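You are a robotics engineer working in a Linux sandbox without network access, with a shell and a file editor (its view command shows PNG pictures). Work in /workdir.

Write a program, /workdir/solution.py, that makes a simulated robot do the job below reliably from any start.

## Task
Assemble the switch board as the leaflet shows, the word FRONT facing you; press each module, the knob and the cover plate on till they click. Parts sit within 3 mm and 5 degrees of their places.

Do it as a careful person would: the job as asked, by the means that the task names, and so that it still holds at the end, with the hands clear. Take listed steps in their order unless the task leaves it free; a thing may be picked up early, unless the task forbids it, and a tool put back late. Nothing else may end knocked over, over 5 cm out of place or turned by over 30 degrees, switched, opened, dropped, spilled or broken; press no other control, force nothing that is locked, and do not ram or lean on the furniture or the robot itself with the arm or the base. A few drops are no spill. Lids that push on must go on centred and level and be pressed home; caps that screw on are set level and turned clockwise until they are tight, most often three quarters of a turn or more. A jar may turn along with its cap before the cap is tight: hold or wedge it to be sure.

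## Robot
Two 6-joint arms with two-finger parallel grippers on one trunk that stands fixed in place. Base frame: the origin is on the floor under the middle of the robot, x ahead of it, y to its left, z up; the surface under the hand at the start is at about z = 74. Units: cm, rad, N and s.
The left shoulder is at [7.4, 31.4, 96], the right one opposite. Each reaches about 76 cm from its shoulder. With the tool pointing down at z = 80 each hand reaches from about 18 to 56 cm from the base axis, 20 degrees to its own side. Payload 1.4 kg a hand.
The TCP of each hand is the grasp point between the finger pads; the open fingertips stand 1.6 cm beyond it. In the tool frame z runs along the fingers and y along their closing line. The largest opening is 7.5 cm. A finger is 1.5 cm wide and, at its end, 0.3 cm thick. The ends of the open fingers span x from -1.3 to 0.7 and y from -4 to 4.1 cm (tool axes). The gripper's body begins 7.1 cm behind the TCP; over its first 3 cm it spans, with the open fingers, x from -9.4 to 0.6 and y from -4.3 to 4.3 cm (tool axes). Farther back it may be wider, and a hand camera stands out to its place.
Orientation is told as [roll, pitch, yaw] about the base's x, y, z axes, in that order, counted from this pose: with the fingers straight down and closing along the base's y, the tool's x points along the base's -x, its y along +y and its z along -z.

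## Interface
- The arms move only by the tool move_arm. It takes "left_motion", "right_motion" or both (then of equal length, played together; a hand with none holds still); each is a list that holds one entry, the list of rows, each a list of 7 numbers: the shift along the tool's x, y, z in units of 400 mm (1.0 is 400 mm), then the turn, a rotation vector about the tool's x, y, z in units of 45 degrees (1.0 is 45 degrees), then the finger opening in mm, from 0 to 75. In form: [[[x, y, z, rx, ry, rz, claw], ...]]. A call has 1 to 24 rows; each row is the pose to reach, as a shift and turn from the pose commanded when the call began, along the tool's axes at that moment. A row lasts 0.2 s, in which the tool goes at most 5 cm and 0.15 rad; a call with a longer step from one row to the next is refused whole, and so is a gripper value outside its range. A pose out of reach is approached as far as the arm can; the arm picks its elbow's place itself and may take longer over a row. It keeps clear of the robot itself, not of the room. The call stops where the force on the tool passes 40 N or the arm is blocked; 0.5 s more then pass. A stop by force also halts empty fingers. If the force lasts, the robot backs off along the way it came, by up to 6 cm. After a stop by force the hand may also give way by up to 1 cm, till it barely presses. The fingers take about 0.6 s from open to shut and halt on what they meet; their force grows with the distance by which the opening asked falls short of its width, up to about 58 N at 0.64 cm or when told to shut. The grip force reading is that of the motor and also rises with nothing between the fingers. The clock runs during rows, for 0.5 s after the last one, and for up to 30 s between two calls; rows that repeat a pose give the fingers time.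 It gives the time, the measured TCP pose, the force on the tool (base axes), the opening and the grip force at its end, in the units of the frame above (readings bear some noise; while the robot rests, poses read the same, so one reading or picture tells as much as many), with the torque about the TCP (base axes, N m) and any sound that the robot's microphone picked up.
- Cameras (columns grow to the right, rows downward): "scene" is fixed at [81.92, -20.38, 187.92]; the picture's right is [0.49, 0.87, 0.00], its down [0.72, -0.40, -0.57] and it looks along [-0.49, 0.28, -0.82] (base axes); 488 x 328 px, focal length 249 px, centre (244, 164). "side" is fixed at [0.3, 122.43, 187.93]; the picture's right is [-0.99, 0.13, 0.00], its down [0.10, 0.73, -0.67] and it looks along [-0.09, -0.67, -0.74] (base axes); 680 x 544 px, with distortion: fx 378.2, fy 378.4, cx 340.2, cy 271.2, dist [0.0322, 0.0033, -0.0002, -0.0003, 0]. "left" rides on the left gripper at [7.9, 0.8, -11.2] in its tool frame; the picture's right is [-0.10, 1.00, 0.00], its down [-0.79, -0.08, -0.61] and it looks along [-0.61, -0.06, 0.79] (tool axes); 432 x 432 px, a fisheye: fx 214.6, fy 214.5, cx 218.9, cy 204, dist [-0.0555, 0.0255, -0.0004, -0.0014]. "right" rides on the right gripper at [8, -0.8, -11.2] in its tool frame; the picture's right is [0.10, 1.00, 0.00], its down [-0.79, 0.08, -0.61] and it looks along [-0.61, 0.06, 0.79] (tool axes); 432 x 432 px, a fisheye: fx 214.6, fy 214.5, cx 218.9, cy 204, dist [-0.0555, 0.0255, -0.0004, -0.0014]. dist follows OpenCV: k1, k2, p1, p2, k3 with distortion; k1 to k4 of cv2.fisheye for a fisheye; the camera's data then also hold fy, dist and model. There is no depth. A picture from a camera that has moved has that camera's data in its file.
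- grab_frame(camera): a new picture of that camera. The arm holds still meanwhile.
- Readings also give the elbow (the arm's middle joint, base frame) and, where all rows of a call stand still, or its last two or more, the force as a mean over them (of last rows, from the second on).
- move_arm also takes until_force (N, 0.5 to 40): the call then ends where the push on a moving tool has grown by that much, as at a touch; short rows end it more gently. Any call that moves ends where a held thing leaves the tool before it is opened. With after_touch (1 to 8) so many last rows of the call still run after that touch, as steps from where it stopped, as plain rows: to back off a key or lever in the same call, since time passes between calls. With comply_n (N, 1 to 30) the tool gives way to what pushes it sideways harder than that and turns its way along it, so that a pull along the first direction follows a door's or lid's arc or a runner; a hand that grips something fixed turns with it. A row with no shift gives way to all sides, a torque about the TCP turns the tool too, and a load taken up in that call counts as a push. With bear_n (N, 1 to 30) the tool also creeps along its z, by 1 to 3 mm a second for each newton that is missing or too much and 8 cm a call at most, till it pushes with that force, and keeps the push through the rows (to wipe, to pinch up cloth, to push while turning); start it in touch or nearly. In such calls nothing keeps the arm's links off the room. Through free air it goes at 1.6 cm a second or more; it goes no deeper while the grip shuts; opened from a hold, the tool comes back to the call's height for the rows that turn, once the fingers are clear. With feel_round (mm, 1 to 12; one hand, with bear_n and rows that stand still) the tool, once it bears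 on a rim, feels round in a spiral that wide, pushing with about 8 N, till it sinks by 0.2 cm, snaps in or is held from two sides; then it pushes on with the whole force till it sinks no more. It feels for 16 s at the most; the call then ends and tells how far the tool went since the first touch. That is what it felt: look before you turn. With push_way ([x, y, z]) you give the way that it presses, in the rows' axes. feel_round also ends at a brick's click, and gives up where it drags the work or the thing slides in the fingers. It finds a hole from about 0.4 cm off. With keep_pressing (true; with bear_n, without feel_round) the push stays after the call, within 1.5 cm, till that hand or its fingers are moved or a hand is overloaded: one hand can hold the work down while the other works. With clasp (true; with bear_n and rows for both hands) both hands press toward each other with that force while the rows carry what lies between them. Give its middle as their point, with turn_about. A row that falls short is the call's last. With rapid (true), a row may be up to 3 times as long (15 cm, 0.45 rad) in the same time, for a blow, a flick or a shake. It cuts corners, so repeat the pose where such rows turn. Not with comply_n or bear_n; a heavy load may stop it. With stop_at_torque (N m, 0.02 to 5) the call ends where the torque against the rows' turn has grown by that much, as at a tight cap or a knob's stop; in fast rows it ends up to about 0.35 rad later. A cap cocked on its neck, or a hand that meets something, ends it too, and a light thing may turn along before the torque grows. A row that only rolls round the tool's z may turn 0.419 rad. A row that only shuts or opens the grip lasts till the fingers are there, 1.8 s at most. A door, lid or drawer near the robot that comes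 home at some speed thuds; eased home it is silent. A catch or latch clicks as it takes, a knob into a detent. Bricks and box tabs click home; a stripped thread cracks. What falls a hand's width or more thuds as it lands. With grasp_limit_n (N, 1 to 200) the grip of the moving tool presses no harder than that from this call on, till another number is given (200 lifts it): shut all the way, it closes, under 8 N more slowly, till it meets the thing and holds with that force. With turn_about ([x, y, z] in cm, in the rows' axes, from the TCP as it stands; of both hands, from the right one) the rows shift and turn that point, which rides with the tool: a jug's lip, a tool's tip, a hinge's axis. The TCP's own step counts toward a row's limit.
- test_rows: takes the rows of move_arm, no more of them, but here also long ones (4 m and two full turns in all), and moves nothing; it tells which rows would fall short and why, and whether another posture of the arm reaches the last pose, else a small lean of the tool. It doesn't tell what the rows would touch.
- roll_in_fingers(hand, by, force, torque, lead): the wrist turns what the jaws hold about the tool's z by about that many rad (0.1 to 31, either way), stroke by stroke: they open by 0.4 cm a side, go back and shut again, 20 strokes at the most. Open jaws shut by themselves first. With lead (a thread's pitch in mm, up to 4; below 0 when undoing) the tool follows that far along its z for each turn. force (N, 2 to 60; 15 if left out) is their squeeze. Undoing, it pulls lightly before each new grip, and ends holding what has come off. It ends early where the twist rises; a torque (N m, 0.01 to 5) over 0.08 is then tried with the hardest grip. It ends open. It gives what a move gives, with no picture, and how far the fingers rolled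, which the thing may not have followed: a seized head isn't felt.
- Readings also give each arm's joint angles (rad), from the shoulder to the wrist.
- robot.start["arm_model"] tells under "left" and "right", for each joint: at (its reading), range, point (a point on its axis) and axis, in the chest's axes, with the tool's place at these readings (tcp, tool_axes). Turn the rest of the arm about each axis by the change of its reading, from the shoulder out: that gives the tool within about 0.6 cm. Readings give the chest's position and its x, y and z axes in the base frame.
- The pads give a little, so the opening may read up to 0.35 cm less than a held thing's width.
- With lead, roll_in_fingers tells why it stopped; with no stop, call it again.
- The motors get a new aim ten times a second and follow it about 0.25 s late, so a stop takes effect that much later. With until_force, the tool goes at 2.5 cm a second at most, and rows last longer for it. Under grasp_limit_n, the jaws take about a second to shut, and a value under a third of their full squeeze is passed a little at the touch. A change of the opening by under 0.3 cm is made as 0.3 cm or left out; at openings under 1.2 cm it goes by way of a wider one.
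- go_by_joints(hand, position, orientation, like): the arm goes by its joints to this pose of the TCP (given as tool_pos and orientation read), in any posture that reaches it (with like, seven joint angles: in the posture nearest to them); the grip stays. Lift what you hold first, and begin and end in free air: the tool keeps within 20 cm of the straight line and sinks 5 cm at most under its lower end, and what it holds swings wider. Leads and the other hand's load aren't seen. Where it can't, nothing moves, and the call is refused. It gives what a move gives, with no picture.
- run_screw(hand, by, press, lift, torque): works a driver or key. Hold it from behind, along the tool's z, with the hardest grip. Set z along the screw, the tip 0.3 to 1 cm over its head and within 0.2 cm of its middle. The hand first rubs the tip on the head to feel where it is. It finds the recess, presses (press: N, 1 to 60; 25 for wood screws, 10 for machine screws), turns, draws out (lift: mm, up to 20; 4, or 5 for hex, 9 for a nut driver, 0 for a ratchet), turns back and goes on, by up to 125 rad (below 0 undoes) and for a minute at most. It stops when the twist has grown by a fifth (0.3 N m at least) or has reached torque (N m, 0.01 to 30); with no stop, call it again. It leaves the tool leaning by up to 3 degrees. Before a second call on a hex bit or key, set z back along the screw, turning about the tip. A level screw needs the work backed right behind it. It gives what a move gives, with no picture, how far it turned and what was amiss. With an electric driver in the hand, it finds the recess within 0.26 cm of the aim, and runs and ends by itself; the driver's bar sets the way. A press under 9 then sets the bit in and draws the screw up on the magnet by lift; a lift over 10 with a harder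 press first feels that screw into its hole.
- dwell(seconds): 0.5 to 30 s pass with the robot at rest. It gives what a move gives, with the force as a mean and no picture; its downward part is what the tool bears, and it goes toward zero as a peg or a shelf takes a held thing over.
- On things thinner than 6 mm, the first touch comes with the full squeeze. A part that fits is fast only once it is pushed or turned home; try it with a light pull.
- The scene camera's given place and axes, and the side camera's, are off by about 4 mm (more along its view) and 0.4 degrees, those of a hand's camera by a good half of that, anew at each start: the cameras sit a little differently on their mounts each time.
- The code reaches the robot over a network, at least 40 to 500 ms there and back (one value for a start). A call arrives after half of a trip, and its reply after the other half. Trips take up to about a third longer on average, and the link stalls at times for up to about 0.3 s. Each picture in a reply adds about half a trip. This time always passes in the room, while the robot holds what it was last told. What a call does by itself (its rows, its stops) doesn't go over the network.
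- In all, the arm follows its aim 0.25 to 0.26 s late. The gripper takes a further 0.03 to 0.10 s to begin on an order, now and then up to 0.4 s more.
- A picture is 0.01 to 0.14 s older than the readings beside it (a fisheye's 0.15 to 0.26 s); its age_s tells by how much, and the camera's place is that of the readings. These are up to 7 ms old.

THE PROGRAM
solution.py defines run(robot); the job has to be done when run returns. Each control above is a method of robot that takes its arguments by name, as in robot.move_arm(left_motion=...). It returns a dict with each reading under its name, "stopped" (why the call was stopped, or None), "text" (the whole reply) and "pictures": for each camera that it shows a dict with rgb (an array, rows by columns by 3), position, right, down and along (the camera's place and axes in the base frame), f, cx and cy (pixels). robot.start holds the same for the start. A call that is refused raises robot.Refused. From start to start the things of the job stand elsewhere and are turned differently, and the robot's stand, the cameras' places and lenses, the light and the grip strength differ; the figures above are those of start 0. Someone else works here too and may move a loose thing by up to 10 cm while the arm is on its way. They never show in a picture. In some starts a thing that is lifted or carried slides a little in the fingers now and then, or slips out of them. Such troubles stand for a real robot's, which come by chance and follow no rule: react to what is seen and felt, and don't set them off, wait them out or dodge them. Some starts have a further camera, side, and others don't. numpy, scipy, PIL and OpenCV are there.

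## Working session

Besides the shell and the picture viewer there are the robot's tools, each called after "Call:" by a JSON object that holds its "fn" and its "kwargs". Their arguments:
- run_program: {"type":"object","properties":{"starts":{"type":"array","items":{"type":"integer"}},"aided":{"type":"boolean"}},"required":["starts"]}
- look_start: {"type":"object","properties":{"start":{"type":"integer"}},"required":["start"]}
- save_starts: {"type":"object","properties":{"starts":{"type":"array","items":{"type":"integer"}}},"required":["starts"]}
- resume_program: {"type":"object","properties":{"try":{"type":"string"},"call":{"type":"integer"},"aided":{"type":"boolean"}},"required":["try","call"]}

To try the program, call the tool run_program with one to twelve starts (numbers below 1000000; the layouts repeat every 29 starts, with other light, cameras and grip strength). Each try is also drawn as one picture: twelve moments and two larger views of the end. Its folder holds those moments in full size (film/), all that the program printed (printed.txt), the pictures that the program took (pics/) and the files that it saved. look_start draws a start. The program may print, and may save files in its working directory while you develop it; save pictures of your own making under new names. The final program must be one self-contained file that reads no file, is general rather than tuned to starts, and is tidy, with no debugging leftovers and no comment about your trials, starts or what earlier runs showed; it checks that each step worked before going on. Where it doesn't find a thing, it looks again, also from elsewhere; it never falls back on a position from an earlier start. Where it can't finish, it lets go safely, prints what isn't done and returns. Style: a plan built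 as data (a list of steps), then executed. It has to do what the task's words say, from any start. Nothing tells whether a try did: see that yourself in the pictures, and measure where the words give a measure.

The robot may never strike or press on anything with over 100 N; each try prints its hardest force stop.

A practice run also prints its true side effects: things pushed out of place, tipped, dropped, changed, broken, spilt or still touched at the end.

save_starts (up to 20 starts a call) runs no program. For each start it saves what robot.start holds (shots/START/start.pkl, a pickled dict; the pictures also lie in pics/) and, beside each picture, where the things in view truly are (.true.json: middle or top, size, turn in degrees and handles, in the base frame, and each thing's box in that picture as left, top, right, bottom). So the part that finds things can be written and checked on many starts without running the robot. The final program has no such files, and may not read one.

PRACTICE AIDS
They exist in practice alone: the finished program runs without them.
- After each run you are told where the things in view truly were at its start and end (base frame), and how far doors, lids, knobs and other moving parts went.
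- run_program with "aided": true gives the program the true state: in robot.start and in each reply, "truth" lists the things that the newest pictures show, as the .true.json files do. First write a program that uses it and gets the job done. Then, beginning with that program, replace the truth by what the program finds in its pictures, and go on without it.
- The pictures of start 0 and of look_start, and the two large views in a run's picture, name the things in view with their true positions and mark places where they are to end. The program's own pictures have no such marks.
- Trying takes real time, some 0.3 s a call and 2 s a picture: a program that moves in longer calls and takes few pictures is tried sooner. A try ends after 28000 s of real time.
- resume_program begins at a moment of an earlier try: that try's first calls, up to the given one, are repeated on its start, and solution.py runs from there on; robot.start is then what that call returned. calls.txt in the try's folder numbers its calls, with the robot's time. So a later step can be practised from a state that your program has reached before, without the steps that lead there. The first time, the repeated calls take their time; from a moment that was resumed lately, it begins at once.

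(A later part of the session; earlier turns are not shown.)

```bash
cd /workdir && md5sum solution.py /tmp/final_candidate.py && wc -l solution.py && python3 -m py_compile solution.py && echo ok && ls runs | tail -14 && grep -nE "open\(|pickle|imwrite|truth|np\.load|np\.save" solution.py; head -30 solution.py; for d in runs/065_*; do echo "== $d"; cat $d/printed.txt | tail -5; done
```

```text
c1fe3e48ce2ceec6c6c04422dd2236d4  solution.py
c1fe3e48ce2ceec6c6c04422dd2236d4  /tmp/final_candidate.py
1871 solution.py
ok
064_start373
064_start374
065_start400
065_start401
065_start402
065_start403
065_start404
065_start405
065_start406
065_start407
065_start408
065_start409
065_start410
065_start411
"""Assembles the switch board as its leaflet shows.

PLAN, near the end, lists the steps. The hands' cameras find the parts by laying models of them on the pictures,
which also tells where the hands truly are. A step counts as done once its part has clicked; else it is tried again.
"""
import cmath
import contextlib
import functools
import itertools
import math
import re
from collections import Counter, namedtuple
from dataclasses import dataclass

import cv2
import numpy as np
from scipy.linalg import block_diag
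from scipy.spatial.transform import Rotation

# ---------------------------------------------------------------- geometry (cm, degrees)

X, Y, Z = np.eye(3)
FINGERS_DOWN = np.diag([-1.0, 1.0, -1.0])


def turn(vector):
    """The rotation matrix of a rotation vector (rad)."""
    return cv2.Rodrigues(np.asarray(vector, float))[0]


== runs/065_start400
The switch board is assembled.
== runs/065_start401
The switch board is assembled.
== runs/065_start402
The switch board is assembled.
== runs/065_start403
The switch board is assembled.
== runs/065_start404
The switch board is assembled.
== runs/065_start405
The switch board is assembled.
== runs/065_start406
The switch board is assembled.
== runs/065_start407
The switch board is assembled.
== runs/065_start408
The switch board is assembled.
== runs/065_start409
The switch board is assembled.
== runs/065_start410
The switch board is assembled.
== runs/065_start411
The switch board is assembled.
```

```bash
cd /workdir && ls runs/065_start411 runs/065_start411/film | head -40
```

```text
runs/065_start411:
calls.txt
film
film.png
pics
printed.txt
solution.py

runs/065_start411/film:
00_0s.png
01_57s.png
02_107s.png
03_159s.png
04_225s.png
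05_319s.png
06_494s.png
07_675s.png
08_834s.png
09_980s.png
10_1209s.png
11_1352s.png
```

View /workdir/runs/065_start411/film.png

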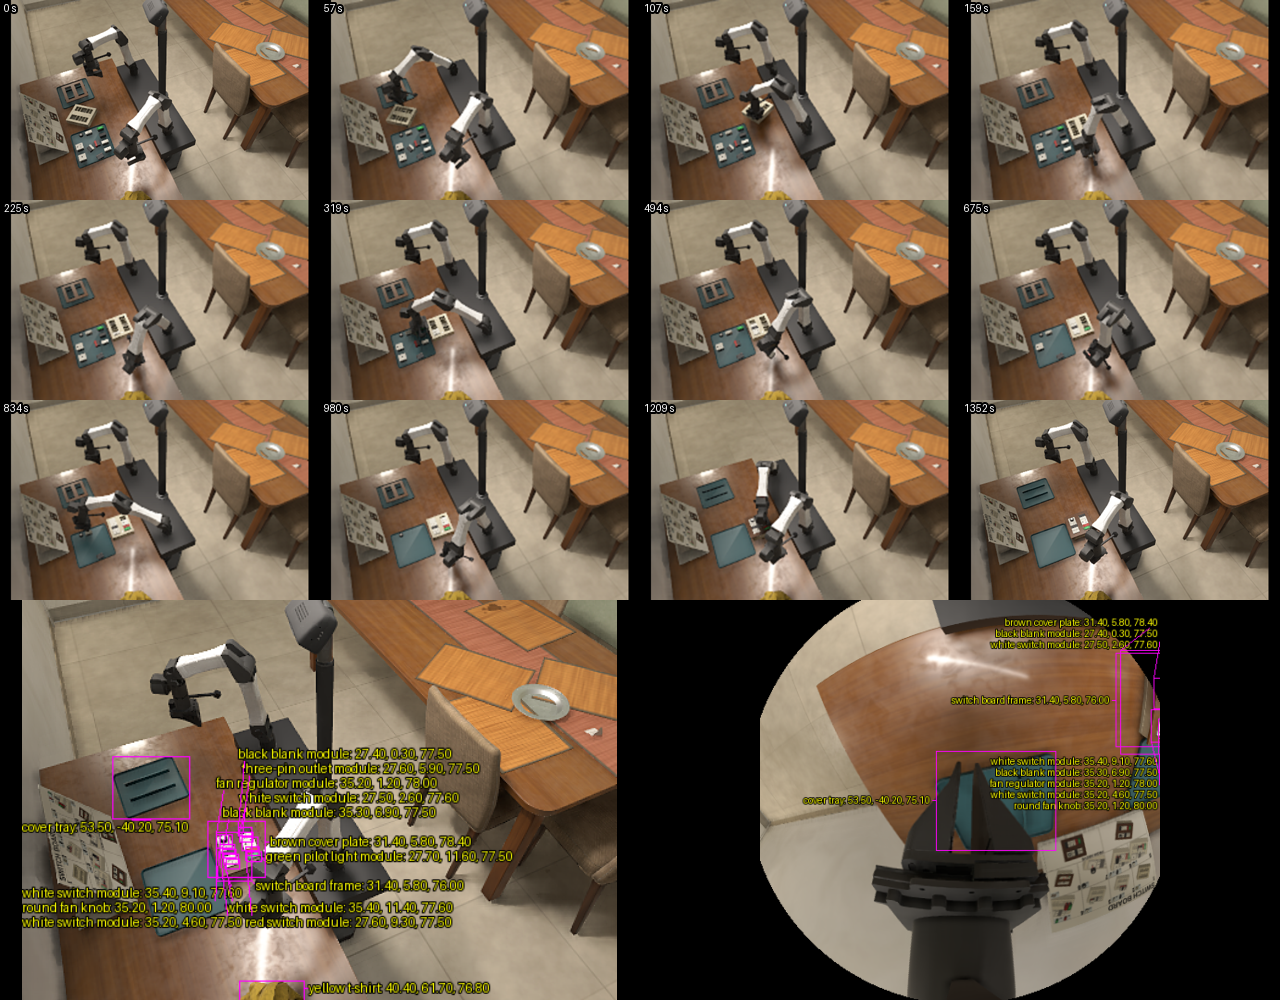

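```bash
cd /workdir && for d in runs/065_*; do md5sum $d/solution.py; done | awk '{print $1}' | sort | uniq -c
```

```text
     12 c1fe3e48ce2ceec6c6c04422dd2236d4
```

```bash
cd /workdir && grep -n -i "leaflet" solution.py; sed -n '/^PLAN/,$p' solution.py
```

```text
1:"""Assembles the switch board as its leaflet shows.
PLAN, near the end, lists the steps. The hands' cameras find the parts by laying models of them on the pictures,
which also tells where the hands truly are. A step counts as done once its part has clicked; else it is tried again.
"""
import cmath
import contextlib
import functools
import itertools
import math
import re
from collections import Counter, namedtuple
from dataclasses import dataclass

import cv2
import numpy as np
from scipy.linalg import block_diag
from scipy.spatial.transform import Rotation

# ---------------------------------------------------------------- geometry (cm, degrees)

X, Y, Z = np.eye(3)
FINGERS_DOWN = np.diag([-1.0, 1.0, -1.0])


def turn(vector):
    """The rotation matrix of a rotation vector (rad)."""
    return cv2.Rodrigues(np.asarray(vector, float))[0]


def turn_vector(rotation):
    sine = 0.5 * (rotation - rotation.T)[[2, 0, 1], [1, 2, 0]]
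    angle = math.atan2(np.linalg.norm(sine), (np.trace(rotation) - 1) / 2)
    return sine / np.sinc(angle / math.pi) if angle < 3 else Rotation.from_matrix(rotation).as_rotvec()


def square(matrix):
    """The rotation nearest to a matrix."""
    left, _, right = np.linalg.svd(matrix)
    return left @ right


def about(axis, degrees):
    return turn(np.asarray(axis) * math.radians(degrees))


def pose(rotation=None, place=(0, 0, 0)):
    matrix = np.eye(4)
    if rotation is not None:
        matrix[:3, :3] = rotation
    matrix[:3, 3] = place
    return matrix


def inverse(matrix):
    return pose(matrix[:3, :3].T, -matrix[:3, :3].T @ matrix[:3, 3])


def apply(matrix, points):
    return np.asarray(points, float) @ matrix[:3, :3].T + matrix[:3, 3]


def shifted(matrix, shift):
    return pose(matrix[:3, :3], matrix[:3, 3] + shift)


def turned(matrix, rotation, pivot):
    """A pose after a rotation about a point."""
    return pose(rotation @ matrix[:3, :3], pivot + rotation @ (matrix[:3, 3] - pivot))


def spun(matrix, count):
    """A pose at even steps of a full turn about its own z."""
    return [matrix @ pose(about(Z, 360 * n / count)) for n in range(count)]


def difference(a, b):
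    """The shift and the turn (rad) that lead from pose b to pose a."""
    return np.r_[a[:3, 3] - b[:3, 3], turn_vector(a[:3, :3] @ b[:3, :3].T)]


def nudged(matrix, change):
    return pose(square(turn(change[3:]) @ matrix[:3, :3]), matrix[:3, 3] + change[:3])


def blend(a, b, share):
    return nudged(a, share * difference(b, a))


def apart(a, b):
    """Distance and angle between two poses."""
    change = difference(a, b)
    return float(np.linalg.norm(change[:3])), math.degrees(np.linalg.norm(change[3:]))


def heading(vector):
    return math.degrees(math.atan2(vector[1], vector[0]))


def wrap(degrees, period=360):
    return (degrees + period / 2) % period - period / 2


def unit(vectors):
    return vectors / np.maximum(np.linalg.norm(vectors, axis=-1, keepdims=True), 1e-9)


def reach2d(a, b):
    return math.hypot(a[0] - b[0], a[1] - b[1])


# ---------------------------------------------------------------- the things of the job

WHITE, RED, GREEN, BLACK, DARK, CREAM, SHADE, TEAL, BROWN, WOOD = range(10)
Solid = namedtuple("Solid", "low high paint round")
Grip = namedtuple("Grip", "point axis width depths merit relief", defaults=[0.0, 0.0])


@dataclass(eq=False)
class Kind:
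    """A sort of thing. It can lie in its rests, and falls into one of them if it is let go in one of its leans.

    Its sag is how far it hangs below the hand's aim when it is carried."""
    name: str
    shape: "Shape"
    rests: list
    symmetry: int
    grips: list
    usual_rests: int = 1
    leans: tuple = ()
    sag: float = 0.0


def box(width, length, bottom, top, paint, x=0.0, y=0.0):
    return Solid((x - width / 2, y - length / 2, bottom), (x + width / 2, y + length / 2, top), paint, False)


def disc(diameter, bottom, top, paint, x=0.0, y=0.0):
    return box(diameter, diameter, bottom, top, paint, x, y)._replace(round=True)


def outline(solid, spacing):
    """Points along a solid's edges, with the edges' directions."""
    low, high = np.array(solid.low), np.array(solid.high)
    levels = (high[2],) if high[2] - low[2] < 0.05 else (low[2], high[2])
    if solid.round:
        radius = (high[0] - low[0]) / 2
        angles = np.linspace(0, 2 * math.pi, max(8, int(7 * radius / spacing)), endpoint=False)
        ring = np.c_[np.cos(angles), np.sin(angles), 0 * angles]
        return np.vstack([np.c_[radius * ring + [*(low + high)[:2] / 2, z], np.cross(Z, ring)] for z in levels])
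    lines = []
    for axis in range(len(levels) + 1):
        spans = [(low[0], high[0]), (low[1], high[1]), levels]
        count = max(1, int((high[axis] - low[axis]) / spacing))
        spans[axis] = low[axis] + (high[axis] - low[axis]) * (np.arange(count) + 0.5) / count
        points = np.stack(np.meshgrid(*spans), -1).reshape(-1, 3)
        lines.append(np.c_[points, np.tile(np.eye(3)[axis], (len(points), 1))])
    return np.vstack(lines)


class Shape:
    """A rigid thing made of boxes and upright cylinders; SHADE patches stand for holes."""

    def __init__(self, solids, spacing=0.25, bulk=None):
        self.solids, self.bulk = solids, Shape(bulk) if bulk else self
        self.low, self.high, self.paint, self.round = (np.array(column) for column in zip(*solids))
        self.bounds = np.array([self.low.min(0), self.high.max(0)])
        self.middle = self.bounds.mean(0)
        self.radius = np.linalg.norm(self.bounds[1] - self.middle)
        self.points, self.tangents = np.hsplit(np.vstack([outline(solid, spacing) for solid in solids]), 2)

    def cast(self, origin, rays):
        """Where rays first meet the shape: the distance, the solid and the axis of the face."""
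        rays = np.where(np.abs(rays) < 1e-9, 1e-9, rays)
        a, b = ((corner - origin).T[:, :, None] / rays.T[:, None] for corner in (self.low, self.high))
        enter, leave = np.minimum(a, b), np.maximum(a, b)
        for index in np.flatnonzero(self.round):
            offset = (origin - (self.low[index] + self.high[index]) / 2)[:2]
            radius = (self.high[index, 0] - self.low[index, 0]) / 2
            level, along = (rays[:, :2] ** 2).sum(1), rays[:, :2] @ offset
            root = along ** 2 - level * (offset @ offset - radius ** 2)
            half = np.where(root > 0, np.sqrt(np.abs(root)), -1.0)
            enter[:2, index], leave[:2, index] = (-along - half) / level, (-along + half) / level
        near = enter.max(0)
        near = np.where((near < leave.min(0)) & (near > 0), near, np.inf)
        solid, ray = near.argmin(0), np.arange(len(rays))
        return near[solid, ray], solid, enter[:, solid, ray].argmax(0)

    def distance(self, points):
        """How far points lie outside the shape."""
        half = (self.high - self.low) / 2
        beyond = np.abs(points[..., None, :] - self.low - half) - half
        radial = np.linalg.norm((beyond + half)[..., self.round, :2], axis=-1) - half[self.round, 0]
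        beyond[..., self.round, :2] = np.stack([radial, np.minimum(radial, 0)], -1)
        outside = np.linalg.norm(np.maximum(beyond, 0), axis=-1) + np.minimum(beyond.max(-1), 0)
        holes = self.paint == SHADE
        in_hole = -beyond[..., holes, :2].max(-1).min(-1, initial=np.inf)
        return np.maximum(outside[..., ~holes].min(-1), in_hole)


TABLE = 74.0
PITCH, BACK_ROW, FRONT_ROW = 2.25, 3.85, -3.85
FRAME_TOP, BODY, HEAD_TOP, KNOB_TOP, COVER_TOP = 4.0, 2.2, 3.25, 1.7, 0.8
TRAY_FLOOR, RAILS, SHAFT = 0.4, 2.2, 0.95
SLOTS = [(-2.5, BACK_ROW, 1), (-1.5, BACK_ROW, 1), (-0.5, BACK_ROW, 1), (0.5, BACK_ROW, 1), (2, BACK_ROW, 2),
         (-2.5, FRONT_ROW, 1), (-1.5, FRONT_ROW, 1), (0, FRONT_ROW, 2), (1.5, FRONT_ROW, 1), (2.5, FRONT_ROW, 1)]
UPRIGHT, ON_SIDE, ON_END, ON_HEAD = np.eye(3), about(Y, 85), about(X, 83.5), about(Y, 180)


def module_kind(name, pitches, paint, marks=(), symmetry=2, relief=0.0):
    """A module; its relief is how far a rocker or lens stands out of its face."""
    width, middle = pitches * PITCH - 0.06, (BODY + HEAD_TOP) / 2
    solids = [box(pitches * PITCH - 0.45, 4.0, 0, BODY, DARK), box(width, 4.5, BODY, HEAD_TOP, paint), *marks]
    grips = [Grip((0, 0, middle), Y, 4.5, (0.55, -0.1)), Grip((0, 0, middle), X, width, (0.55,)),
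             Grip((0, 0, HEAD_TOP / 2), Z, HEAD_TOP + 0.1, (0.5, -0.1), relief=relief)]
    rests = [UPRIGHT, ON_SIDE, ON_SIDE.T, ON_END, ON_END.T, ON_HEAD]
    return Kind(name, Shape(solids, bulk=[box(width, 4.5, 0, HEAD_TOP + 0.1, DARK), *marks]), rests, symmetry, grips,
                3 if pitches == 1 else 1, tuple(about(axis, 100) for axis in (X, -X, Y, -Y)))


def knob_kind():
    solids = [disc(2.7, 0, KNOB_TOP, BLACK), disc(1.6, KNOB_TOP, KNOB_TOP + 0.01, WHITE)]
    grips = [Grip((0, 0, height), about(Z, angle) @ Y, 2.7, (depth,), merit)
             for height, depth, merit in ((KNOB_TOP / 2, 0.3, 0), (1.6, 0.7, -0.45), (1.95, 0.7, -0.8), (2.1, 0.7, -1.4))
             for angle in range(0, 180, 15)]
    grips.append(Grip((0, 0, KNOB_TOP / 2), Z, KNOB_TOP, (0.5,)))
    return Kind("knob", Shape(solids), [UPRIGHT, about(Y, 90), ON_HEAD], 24, grips, leans=(about(Y, 100), about(Y, 20)))


def frame_kind():
    solids = [box(17, 15.2, 0, FRAME_TOP, CREAM)]
    solids += [box(pitches * PITCH - 0.3, 4.12, FRAME_TOP, FRAME_TOP + 0.01, SHADE, column * PITCH, row)
               for column, row, pitches in SLOTS]
    grips = [Grip((0, -6.76, 3.2), Y, 1.69, (0.3,)), Grip((4.5, 6.76, 3.2), Y, 1.69, (0.3,)),
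             Grip((0, FRONT_ROW, FRAME_TOP + 0.5), Y, 4.5, (0.3,))]
    grips += [Grip((x, row, 3.2), X, 1.9, (0.3,)) for x in (-7.55, 7.55) for row in (BACK_ROW, FRONT_ROW)]
    return Kind("frame", Shape(solids, 0.4), [UPRIGHT], 1, grips, sag=3.5)


def cover_kind():
    solids = [box(2.53, 17, 0, COVER_TOP, BROWN, x) for x in (-8.135, 8.135)] + [box(13.8, 2.96, 0, COVER_TOP, BROWN)]
    solids += [box(13.8, 2.28, 0, COVER_TOP, BROWN, 0, y) for y in (-7.36, 7.36)]
    grips = [Grip((0, 0, COVER_TOP / 2), Y, 2.96, (0.1,))]
    grips += [Grip((x, row, COVER_TOP / 2), X, 2.53, (0.1,)) for x in (-8.135, 8.135) for row in (BACK_ROW, FRONT_ROW)]
    return Kind("cover", Shape(solids, 0.4), [UPRIGHT], 2, grips)


def tray_kind(name, width, length):
    solids = [box(width - 0.7, length - 0.7, 0, TRAY_FLOOR, TEAL)]
    solids += [box(0.35, length - 2, 0, 1.4, TEAL, side * (width - 0.35) / 2) for side in (-1, 1)]
    solids += [box(width - 2, 0.35, 0, 1.4, TEAL, 0, side * (length - 0.35) / 2) for side in (-1, 1)]
    return Kind(name, Shape(solids, 0.9), [UPRIGHT], 4 if width == length else 2, [])


WHITE_SWITCH = module_kind("white switch", 1, WHITE, relief=0.15)
RED_SWITCH = module_kind("red switch", 1, RED, relief=0.15)
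PILOT_LIGHT = module_kind("pilot light", 1, GREEN, relief=0.3)
BLANK = module_kind("blank", 1, BLACK)
REGULATOR = module_kind("fan regulator", 2, WHITE, [disc(0.55, HEAD_TOP, 4.3, DARK)])
OUTLET = module_kind("outlet", 2, WHITE, [disc(size, HEAD_TOP, HEAD_TOP + 0.01, DARK, x, y) for size, x, y in
                                          ((0.7, 0, 1.17), (0.5, -0.95, -0.87), (0.5, 0.95, -0.87))], 1)
KNOB, FRAME, COVER = knob_kind(), frame_kind(), cover_kind()
MODULE_TRAY, COVER_TRAY = tray_kind("module tray", 27, 25), tray_kind("cover tray", 25, 25)
TRAYS, SQUARE_MODULES = [MODULE_TRAY, COVER_TRAY], [REGULATOR, OUTLET]
PARTS = [WHITE_SWITCH, RED_SWITCH, PILOT_LIGHT, BLANK, REGULATOR, OUTLET, KNOB]
FITTED = [*PARTS, COVER]

RESTING = (0.8, 0.8, 0.03, 0.003, 0.003, 0.15)
IN_HAND = (0.025, 0.15, 0.3, 0.02, 0.08, 0.02)
ANYHOW = (0.5, 0.5, 0.8, 0.06, 0.06, 0.1)
TUMBLED = (2.0, 2.0, 1.0, 0.12, 0.12, 0.15)
ANYWHERE = (4.0, 4.0, 0.03, 0.003, 0.003, 0.3)


class Thing:
    """A thing, where it is taken to be, and how far a picture may change that (cm, rad)."""

    def __init__(self, kind, place=None, slack=RESTING, shape=None):
        self.kind, self.pose, self.slack, self.shape = kind, place, slack, shape or kind.shape
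        self.crosswise, self.ousted, self.lead = 0.0, None, None

    def suspect(self, evidence):
        """Take in evidence that this is the regulator, which looks square but isn't, lying across its pose."""
        self.crosswise += evidence * (self.kind is REGULATOR)

    def at(self, place):
        return Thing(self.kind, place, self.slack, self.shape)

    @property
    def middle(self):
        return apply(self.pose, self.shape.middle)


def resting(kind, rotation, spot, floor):
    """The pose of a thing that lies on a floor with its middle over a spot."""
    middle = rotation @ kind.shape.middle
    return pose(rotation, (spot[0] - middle[0], spot[1] - middle[1], floor - (kind.shape.points @ rotation[2]).min()))

# ---------------------------------------------------------------- pictures

FINGER = [(-0.7, 1.6, 0.3), (-2.1, 0.1, 0.8), (-3.5, -1.4, 1.35), (-5.3, -3.4, 2.6), (-9.6, -5.0, 3.0), (-9.6, -8, 3.0)]
FINGER_FRONT, FINGERTIP, PADS = 0.65, 1.6, (0, 0, 1.1)
GRIPPER_ROW, SIGHT = 268, 47.0
OVEREXPOSED, FRAME_HUE = 238, (-0.285, 0.238)

# For each paint: the share, mean and spread of its tones in light, shade and gloss, measured from the table's tone.
PAINT_TONES = {
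    WHITE: [(0.76, (-0.31, 0.30, 0.65), (0.03, 0.035, 0.28)), (0.18, (-0.32, 0.29, 0.05), (0.035, 0.03, 0.26)),
            (0.06, (-0.2, 0.19, -0.1), (0.07, 0.06, 0.4))],
    RED: [(0.74, (0.78, 0.23, -0.46), (0.12, 0.05, 0.38)), (0.26, (0.48, 0.30, -0.31), (0.18, 0.05, 0.5))],
    GREEN: [(0.9, (-1.15, -0.20, -0.15), (0.15, 0.07, 0.4)), (0.1, (-0.66, 0.10, 0.5), (0.16, 0.12, 0.35))],
    BLACK: [(0.5, (-0.32, 0.35, -0.52), (0.03, 0.033, 0.38)), (0.22, (-0.54, 0.39, -1.45), (0.15, 0.05, 0.33)),
            (0.2, (-0.13, 0.18, -1.2), (0.09, 0.07, 0.38)), (0.08, (-0.315, 0.335, 0.35), (0.02, 0.025, 0.35))],
    DARK: [(0.58, (-0.33, 0.36, -0.16), (0.03, 0.033, 0.32)), (0.24, (-0.41, 0.37, -1.15), (0.08, 0.05, 0.35)),
           (0.18, (-0.17, 0.23, -0.95), (0.07, 0.06, 0.3))],
    CREAM: [(0.92, (-0.28, 0.23, 0.76), (0.025, 0.033, 0.18)), (0.08, (-0.27, 0.19, 0.35), (0.03, 0.03, 0.2))],
    SHADE: [(0.75, (-0.24, 0.16, -0.22), (0.04, 0.04, 0.28)), (0.1, (-0.23, 0.13, -0.6), (0.05, 0.04, 0.32)),
            (0.15, (-0.11, 0.07, -0.22), (0.03, 0.03, 0.25))],
    TEAL: [(0.62, (-0.71, 0.40, -0.32), (0.06, 0.03, 0.25)), (0.26, (-0.54, 0.38, 0.01), (0.06, 0.03, 0.24)),
           (0.12, (-0.65, 0.37, -0.9), (0.12, 0.05, 0.28))],
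    BROWN: [(0.8, (0.0, 0.01, -0.33), (0.04, 0.055, 0.22)), (0.2, (-0.12, 0.18, 0.1), (0.07, 0.07, 0.3))],
    WOOD: [(0.7, (0.02, -0.03, -0.12), (0.04, 0.07, 0.25)), (0.14, (-0.09, 0.16, 0.25), (0.04, 0.04, 0.18)),
           (0.1, (-0.20, 0.27, 0.63), (0.04, 0.04, 0.2)), (0.06, (0.03, -0.03, -0.7), (0.045, 0.06, 0.28))],
}


def finger_sections(gap, side):
    """The corners of a finger's cross-sections, from its tip to its root."""
    return np.array([[(x, side * (gap / 2 + y), z) for x in (back, FINGER_FRONT) for y in (0, thickness)]
< truncated lines 329-1525 >
...    self.left.clicks = self.right.clicks = 0
        board = bases_under(thing.middle, self.things).get(FRAME)
        arm.rise(HOVER + thing.kind.sag)
        view = self.look(arm)
        if board and support(view, [board], self.others(board))[1][0] < LEAST_SUPPORT[FRAME]:
            self.set_down(arm, self.origin)
            raise Trouble(f"the board comes up with the {thing.kind.name}")
        return True

    def release(self, arm, opening):
        self.held.pose = arm.tool @ self.in_hand
        arm.ease_off()
        arm.set_fingers(opening)
        self.held.slack, self.held = ANYHOW, None

    def put(self, arm, place):
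        thing = self.held
        self.travel(arm, shifted(place, (3.5 + thing.kind.sag) * Z) @ inverse(self.in_hand))
        self.look(arm)
        if place is not self.origin and not keeps_clear(thing.at(place), self.others(thing), 0):
            raise Trouble(f"the place for the {thing.kind.name} is not free")
        self.set_down(arm, place)

    def set_down(self, arm, place):
        thing = self.held
        arm.move(shifted(place, -0.35 * Z) @ inverse(self.in_hand), pace=0.3)
        self.release(arm, self.opening)
        thing.pose = shifted(place, (thing.pose - place)[:3, 3] * (1, 1, 0))
        thing.slack = slack_at(thing, self.things)
        arm.rise(HOVER)
        self.look(arm)

    def mount(self, thing, place):
        """From now on a thing is a part of the board, at a place in the board's frame."""
        board, offset = self.board, place[:3, 3]
        solids = [solid for solid in board.shape.solids
                  if not (solid.paint == SHADE and np.all((offset > solid.low)[:2] & (offset < solid.high)[:2]))]
        solids += [solid._replace(low=offset + solid.low, high=offset + solid.high)
                   for solid in thing.shape.solids if offset[2] + solid.high[2] > FRAME_TOP + 0.1]
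        board.shape = self.board_shape = Shape(solids, 0.35)
        mounted = [thing, *self.on_board(self.known(thing.kind))]
        self.things, self.seated = [other for other in self.things if other not in mounted], None
        self.expected[thing.kind] -= 1
        self.misses, self.empty_spots, self.vain_presses = [], [], 0

    def recover(self):
        """After trouble: get the hand clear, and put down what it still holds, off the board if that can be."""
        arm = self.busy
        if arm:
            with contextlib.suppress(Trouble):
                self.check_grip(arm)
            arm.rise(HOVER)
            self.look(arm)
        if self.held:
            level = self.origin[:3, :3]
            places = [resting(self.held.kind, about(Z, yaw) @ level, spot, TABLE)
                      for spot in self.spots(self.held.kind) for yaw in range(0, 360, 45)]
            places = [place for place in places if keeps_clear(self.held.at(place), self.others(self.held))]
            places.insert(len(places) if self.on_board([self.held.at(self.origin)]) else 0, self.origin)
            self.put(arm, max(places, key=lambda place: min(0.04, *(
                arm.margin(shifted(place, height * Z) @ inverse(self.in_hand)) for height in (-0.35, 3.5)))))

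    def withdraw(self):
        """Leave nothing in the hands, and take them away."""
        arm = self.busy or self.left
        if self.held:
            with contextlib.suppress(Trouble):
                arm.sink()
            with contextlib.suppress(Trouble):
                self.release(arm, self.opening)
                arm.rise(HOVER)
        with contextlib.suppress(Trouble):
            self.park(arm)

# ---------------------------------------------------------------- the job

Step = namedtuple("Step", "skill kind place")
Fitting = namedtuple("Fitting", "seat mend side proud top press_opening")
PRESS_FORCES = (10, 17, 22, 26, 30, 34, 38, 42, 46)
FRONT_FACING = -90
ATTEMPTS, MISFIT = 8, 0.04


def on_frame(x, y, height):
    return pose(None, (x, y, FRAME_TOP + height))


def set_frame(bench, step, tolerance=(2.0, 3.0)):
    """Bring the frame within easy reach of both hands, the word FRONT toward the robot."""
    frame = bench.find(FRAME)[0]
    goals = [pose(about(Z, FRONT_FACING), (min(bench.near_edge(y) - 8.8, 32), y, TABLE)) for y in (7, 5, 9, 3, 11)]
    goal = max(goals, key=lambda goal: (keeps_clear(frame.at(goal), bench.others(frame)), goal[0, 3] > 29))
    for _ in range(3):
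        frame = bench.find(FRAME)[0]
        on_tray = any(bases_under(point, bench.others(frame)) for point in apply(frame.pose, 0.9 * FRAME.shape.points[::5]))
        if np.less(apart(frame.pose, goal), tolerance).all() and not on_tray:
            return
        bench.take(FRAME, [bench.left, bench.right], goal=goal)
    raise Trouble("the frame won't stay in its place")


def fetch(bench, kind, arms, depth):
    """Get a thing into the first arm's hand, held from straight above."""
    holds = last_holds(kind, depth)
    bench.take(kind, arms, last_holds=holds)
    nearest = min(holds, key=lambda hold: apart(hold.tool, inverse(bench.in_hand))[1])
    spin = nearest.tool @ inverse(holds[0].tool)
    bench.in_hand, bench.origin = bench.in_hand @ spin, bench.origin @ spin


def hover(bench, arm, place):
    """Carry the held thing to a pose over the board, and make sure that the board is still there."""
    for _ in range(3):
        planned = bench.find(FRAME)[0].pose
        bench.travel(arm, planned @ place @ inverse(bench.in_hand))
        view = bench.look(arm)
        if bench.known(FRAME) and support(view, [bench.board], bench.others(bench.board))[1][0] < 0.62:
            bench.identify(view, bench.board)
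        if bench.known(FRAME) and np.less(apart(bench.board.pose, planned), (1.5, 6)).all():
            return
    raise Trouble("the frame keeps moving")


def seat_module(bench, step):
    """Set one corner of a module into its slot, lead it against the walls and stand it up."""
    arm, inward = bench.left, -np.sign(step.place[1, 3])
    corner = np.array(step.kind.shape.solids[0].high) * (1, inward, 0)

    def leaning(share, x, y, z):
        rotation = about(Y, (7 if step.kind in SQUARE_MODULES else 12) * share) @ about(X, -6 * inward * share)
        return step.place @ pose(rotation, corner + (0.075 + x, inward * (0.06 + y), BODY + z) - rotation @ corner)

    def tool(*where):
        return bench.board.pose @ leaning(*where) @ inverse(bench.in_hand)

    fetch(bench, step.kind, [arm, bench.right], 0.8)
    hover(bench, arm, leaning(1, -0.2, -0.4, 2.2))
    for push in (0.35, 0.5, 0.65):
        arm.move(tool(1, -0.2, -0.4, 0.9))
        bench.look(arm, trust_grip=True)
        arm.go_on(tool(1, -0.2, -0.4, 0.25))
        bench.look(arm, trust_grip=True)
        arm.go_on(tool(1, -0.2, -0.4, -0.4), tool(1, push, push, -0.6), tool(0, push, push, -0.9), tool(0, -0.075, -0.06, -1.3),
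                  pace=0.12)
        bench.look(arm, trust_grip=True)
        if sits(bench, bench.held, step):
            return let_go(bench, arm, 5.7)
        arm.rise(2.5)
        bench.look(arm)
    bench.held.suspect(MISFIT)
    raise Trouble(f"the {step.kind.name} won't go into its slot")


def seat_knob(bench, step):
    """Lower the knob over the regulator's shaft with a slight shake."""
    arm = bench.left

    def tool(x, y, z):
        return bench.board.pose @ shifted(step.place, (x, y, SHAFT + z)) @ inverse(bench.in_hand)

    fetch(bench, KNOB, [arm, bench.right], 0.3)
    hover(bench, arm, shifted(step.place, (SHAFT + 2) * Z))
    for x, y in ((0, 0), (0.2, 0), (-0.2, 0), (0, 0.2), (0, -0.2)):
        for _ in range(2):
            arm.move(tool(x, y, 0.4), shake=0.8)
            bench.look(arm, trust_grip=True)
        arm.move(tool(x, y, -0.8), pace=0.1, shake=0.6)
        bench.look(arm, trust_grip=True)
        if sits(bench, bench.held, step):
            return let_go(bench, arm, 4.2)
        arm.rise(1.5)
    raise Trouble("the knob won't go onto its shaft")


def seat_cover(bench, step):
    """Dip a corner of the cover past the modules, then its long side, lead it against them and let it tip home."""
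    arm, corner = bench.right, np.array([-6.87, 6.22, 0])

    def tool(share, *shift):
        rotation = about(Y, -5 * share) @ about(X, -12)
        return bench.board.pose @ step.place @ pose(rotation, corner + shift - rotation @ corner) @ inverse(bench.in_hand)

    fetch(bench, COVER, [arm], 0.35)
    hover(bench, arm, shifted(step.place, 4.5 * Z))
    for _ in range(3):
        arm.move(tool(1, -0.5, 0.4, 3.0), shake=0.8)
        for height in (2.0, 1.5):
            bench.look(arm)
            arm.move(tool(1, -0.5, 0.4, height), shake=0.8, trail=arm.trail)
        bench.look(arm)
        sag = arm.trail
        for share, x, y in ((1, -0.5, 0.4), (1, 0.25, 0.4), (0, 0.1, 0.4), (0, -0.1, -0.7)):
            arm.move(tool(share, x, y, 0.35), pace=0.15, shake=0.7, trail=sag)
        for _ in range(4):
            bench.look(arm)
            place = inverse(bench.board.pose @ step.place) @ bench.held.pose
            off, aside = apply(place, corner) - corner, apply(place, -4 * Y)[0]
            if not np.less(np.abs(off), (0.4, 0.35, 0.9)).all() or abs(aside) < 0.06:
                break
            x -= 1.3 * aside
            arm.move(tool(0, x, y, 0.35), pace=0.15, shake=0.7, trail=sag)
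        if np.less(np.abs(off), (0.4, 0.35, 0.9)).all():
            let_go(bench, arm, 3.7)
            bench.seated.pose = bench.board.pose @ shifted(step.place, 0.6 * Z)
            return
        arm.rise(2.5)
    raise Trouble("the cover won't go over the modules")


def off_place(bench, thing, step):
    """How far a thing is from its place on the board."""
    return (inverse(bench.board.pose @ step.place) @ thing.pose)[:3, 3]


def sits(bench, thing, step, play=1.0):
    """Whether a thing has sunk far enough into its place to be pressed home."""
    off = off_place(bench, thing, step)
    askew = min(apart(place, bench.board.pose @ step.place)[1] for place in spun(thing.pose, thing.kind.symmetry))
    return askew < 12 * play and np.abs(off[:2]).max() < 0.5 * play and off[2] < FITTINGS[step.kind].proud + 0.3 * (play - 1)


def let_go(bench, arm, opening):
    bench.seated = bench.held
    bench.release(arm, opening)
    arm.rise(4)


def on_place(bench, step, point, rotation=FINGERS_DOWN):
    """The pose of the tool that has the fingertips at a point near a step's place."""
    return bench.board.pose @ step.place @ pose(rotation, point) @ pose(None, -FINGERTIP * Z)


def straighten(bench, step):
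    """Close the fingers round a part that leans in its place, and shake it down."""
    arm, height = bench.left, FITTINGS[step.kind].top + FITTINGS[step.kind].proud - 1.5
    arm.opening = opening = step.kind.grips[0].width + 2
    bench.travel(arm, on_place(bench, step, (height + HOVER) * Z))
    bench.look(arm)
    arm.move(on_place(bench, step, height * Z), shake=0.5)
    arm.set_fingers(0)
    arm.move(on_place(bench, step, (height - 0.5) * Z), shake=0.8)
    arm.ease_off()
    arm.set_fingers(opening)
    arm.rise(4)


def nudge_cover(bench, step):
    """Push a cover that is caught on the modules toward the middle, from each side in turn, till it drops."""
    arm, leaning = bench.left, about(X, 12) @ about(Z, 180) @ FINGERS_DOWN
    arm.opening = 0
    for side, edge in ((Y, 9.5), (X, 10.9), (-X, 10.1), (-Y, 8.9)) * 2:
        if off_place(bench, bench.seated, step)[2] < 0.4:
            return
        above, beside, against = (on_place(bench, step, (edge + distance) * side + height * Z, leaning)
                                  for distance, height in ((1.4, 4.5), (1.4, 0), (-1.1, 0)))
        with contextlib.suppress(Trouble):
            bench.travel(arm, above)
            bench.look(arm)
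            arm.move(beside, shake=0.5)
            arm.move(against, pace=0.1, shake=0.6)
            arm.move(beside)
        arm.rise(4.5)
        bench.look(arm)


def fit_on(bench, step):
    """Seat a thing on the board and press it on till it clicks; if it won't, see to it and try again."""
    fitting = FITTINGS[step.kind]
    arm, top = getattr(bench, fitting.side), fitting.top
    if not bench.clicked():
        with contextlib.suppress(Trouble):
            bench.find(step.kind)
            if not bench.on_board(bench.things):
                set_frame(bench, step, tolerance=(5.0, 7.0))
        play = 2.6 if bench.vain_presses else 1.0
        bench.seated = next((thing for thing in bench.find(step.kind) if sits(bench, thing, step, play)), None)
        if bench.seated is None or bench.vain_presses > 1:
            bench.vain_presses = 0
            fitting.seat(bench, step)
        else:
            fitting.mend(bench, step)
            bench.travel(arm, on_place(bench, step, (top + 4) * Z))
            bench.look(arm)
    if not bench.clicked():
        arm.set_fingers(fitting.press_opening)
        arm.move(on_place(bench, step, (top + fitting.proud + 0.25) * Z), shake=0.5)
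        for _ in range(2):
            arm.pops = 0
            arm.press(on_place(bench, step, top * Z), PRESS_FORCES)
            if not arm.pops:
                break
        arm.rise(4)
    if not bench.clicked():
        bench.vain_presses += 1
        bench.seated.suspect(MISFIT)
        bench.look(arm)
        raise Trouble(f"the {step.kind.name} did not click")
    bench.mount(bench.seated, step.place)
    bench.look(arm)


FITTINGS = {**dict.fromkeys(PARTS, Fitting(seat_module, straighten, "left", BODY - 0.35, HEAD_TOP, 1.6)),
            KNOB: Fitting(seat_knob, straighten, "left", SHAFT - 0.3, KNOB_TOP, 1.0),
            COVER: Fitting(seat_cover, nudge_cover, "right", 1.5, COVER_TOP, 1.0)}


def module(kind, slot):
    column, row, _ = SLOTS[slot]
    return Step(fit_on, kind, on_frame(column * PITCH, row, -BODY))


PLAN = [
    Step(set_frame, FRAME, None),
    module(WHITE_SWITCH, 0), module(WHITE_SWITCH, 1), module(BLANK, 2), module(WHITE_SWITCH, 3),
    module(REGULATOR, 4),
    module(PILOT_LIGHT, 5), module(RED_SWITCH, 6),
    module(OUTLET, 7),
    module(WHITE_SWITCH, 8), module(BLANK, 9),
    Step(fit_on, KNOB, on_frame(2 * PITCH, BACK_ROW, HEAD_TOP - BODY + 0.1)),
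    Step(fit_on, COVER, on_frame(0, 0, 0) @ pose(about(Z, 180))),
]


def carry_out(bench, step):
    """Try a step a few times; returns what went wrong last, or None."""
    for _ in range(ATTEMPTS):
        try:
            return step.skill(bench, step)
        except Trouble as trouble:
            problem = trouble
        with contextlib.suppress(Trouble):
            bench.recover()
    return problem


def run(robot):
    bench = Bench(robot, [step.kind for step in PLAN])
    with contextlib.suppress(Trouble):
        bench.survey(FIRST_LOOKOUTS)
    for number, step in enumerate(PLAN):
        if problem := carry_out(bench, step):
            print(f"Stopped, as {problem}. Not done:", ", ".join(left.kind.name for left in PLAN[number:]))
            break
    else:
        print("The switch board is assembled.")
    bench.withdraw()
```

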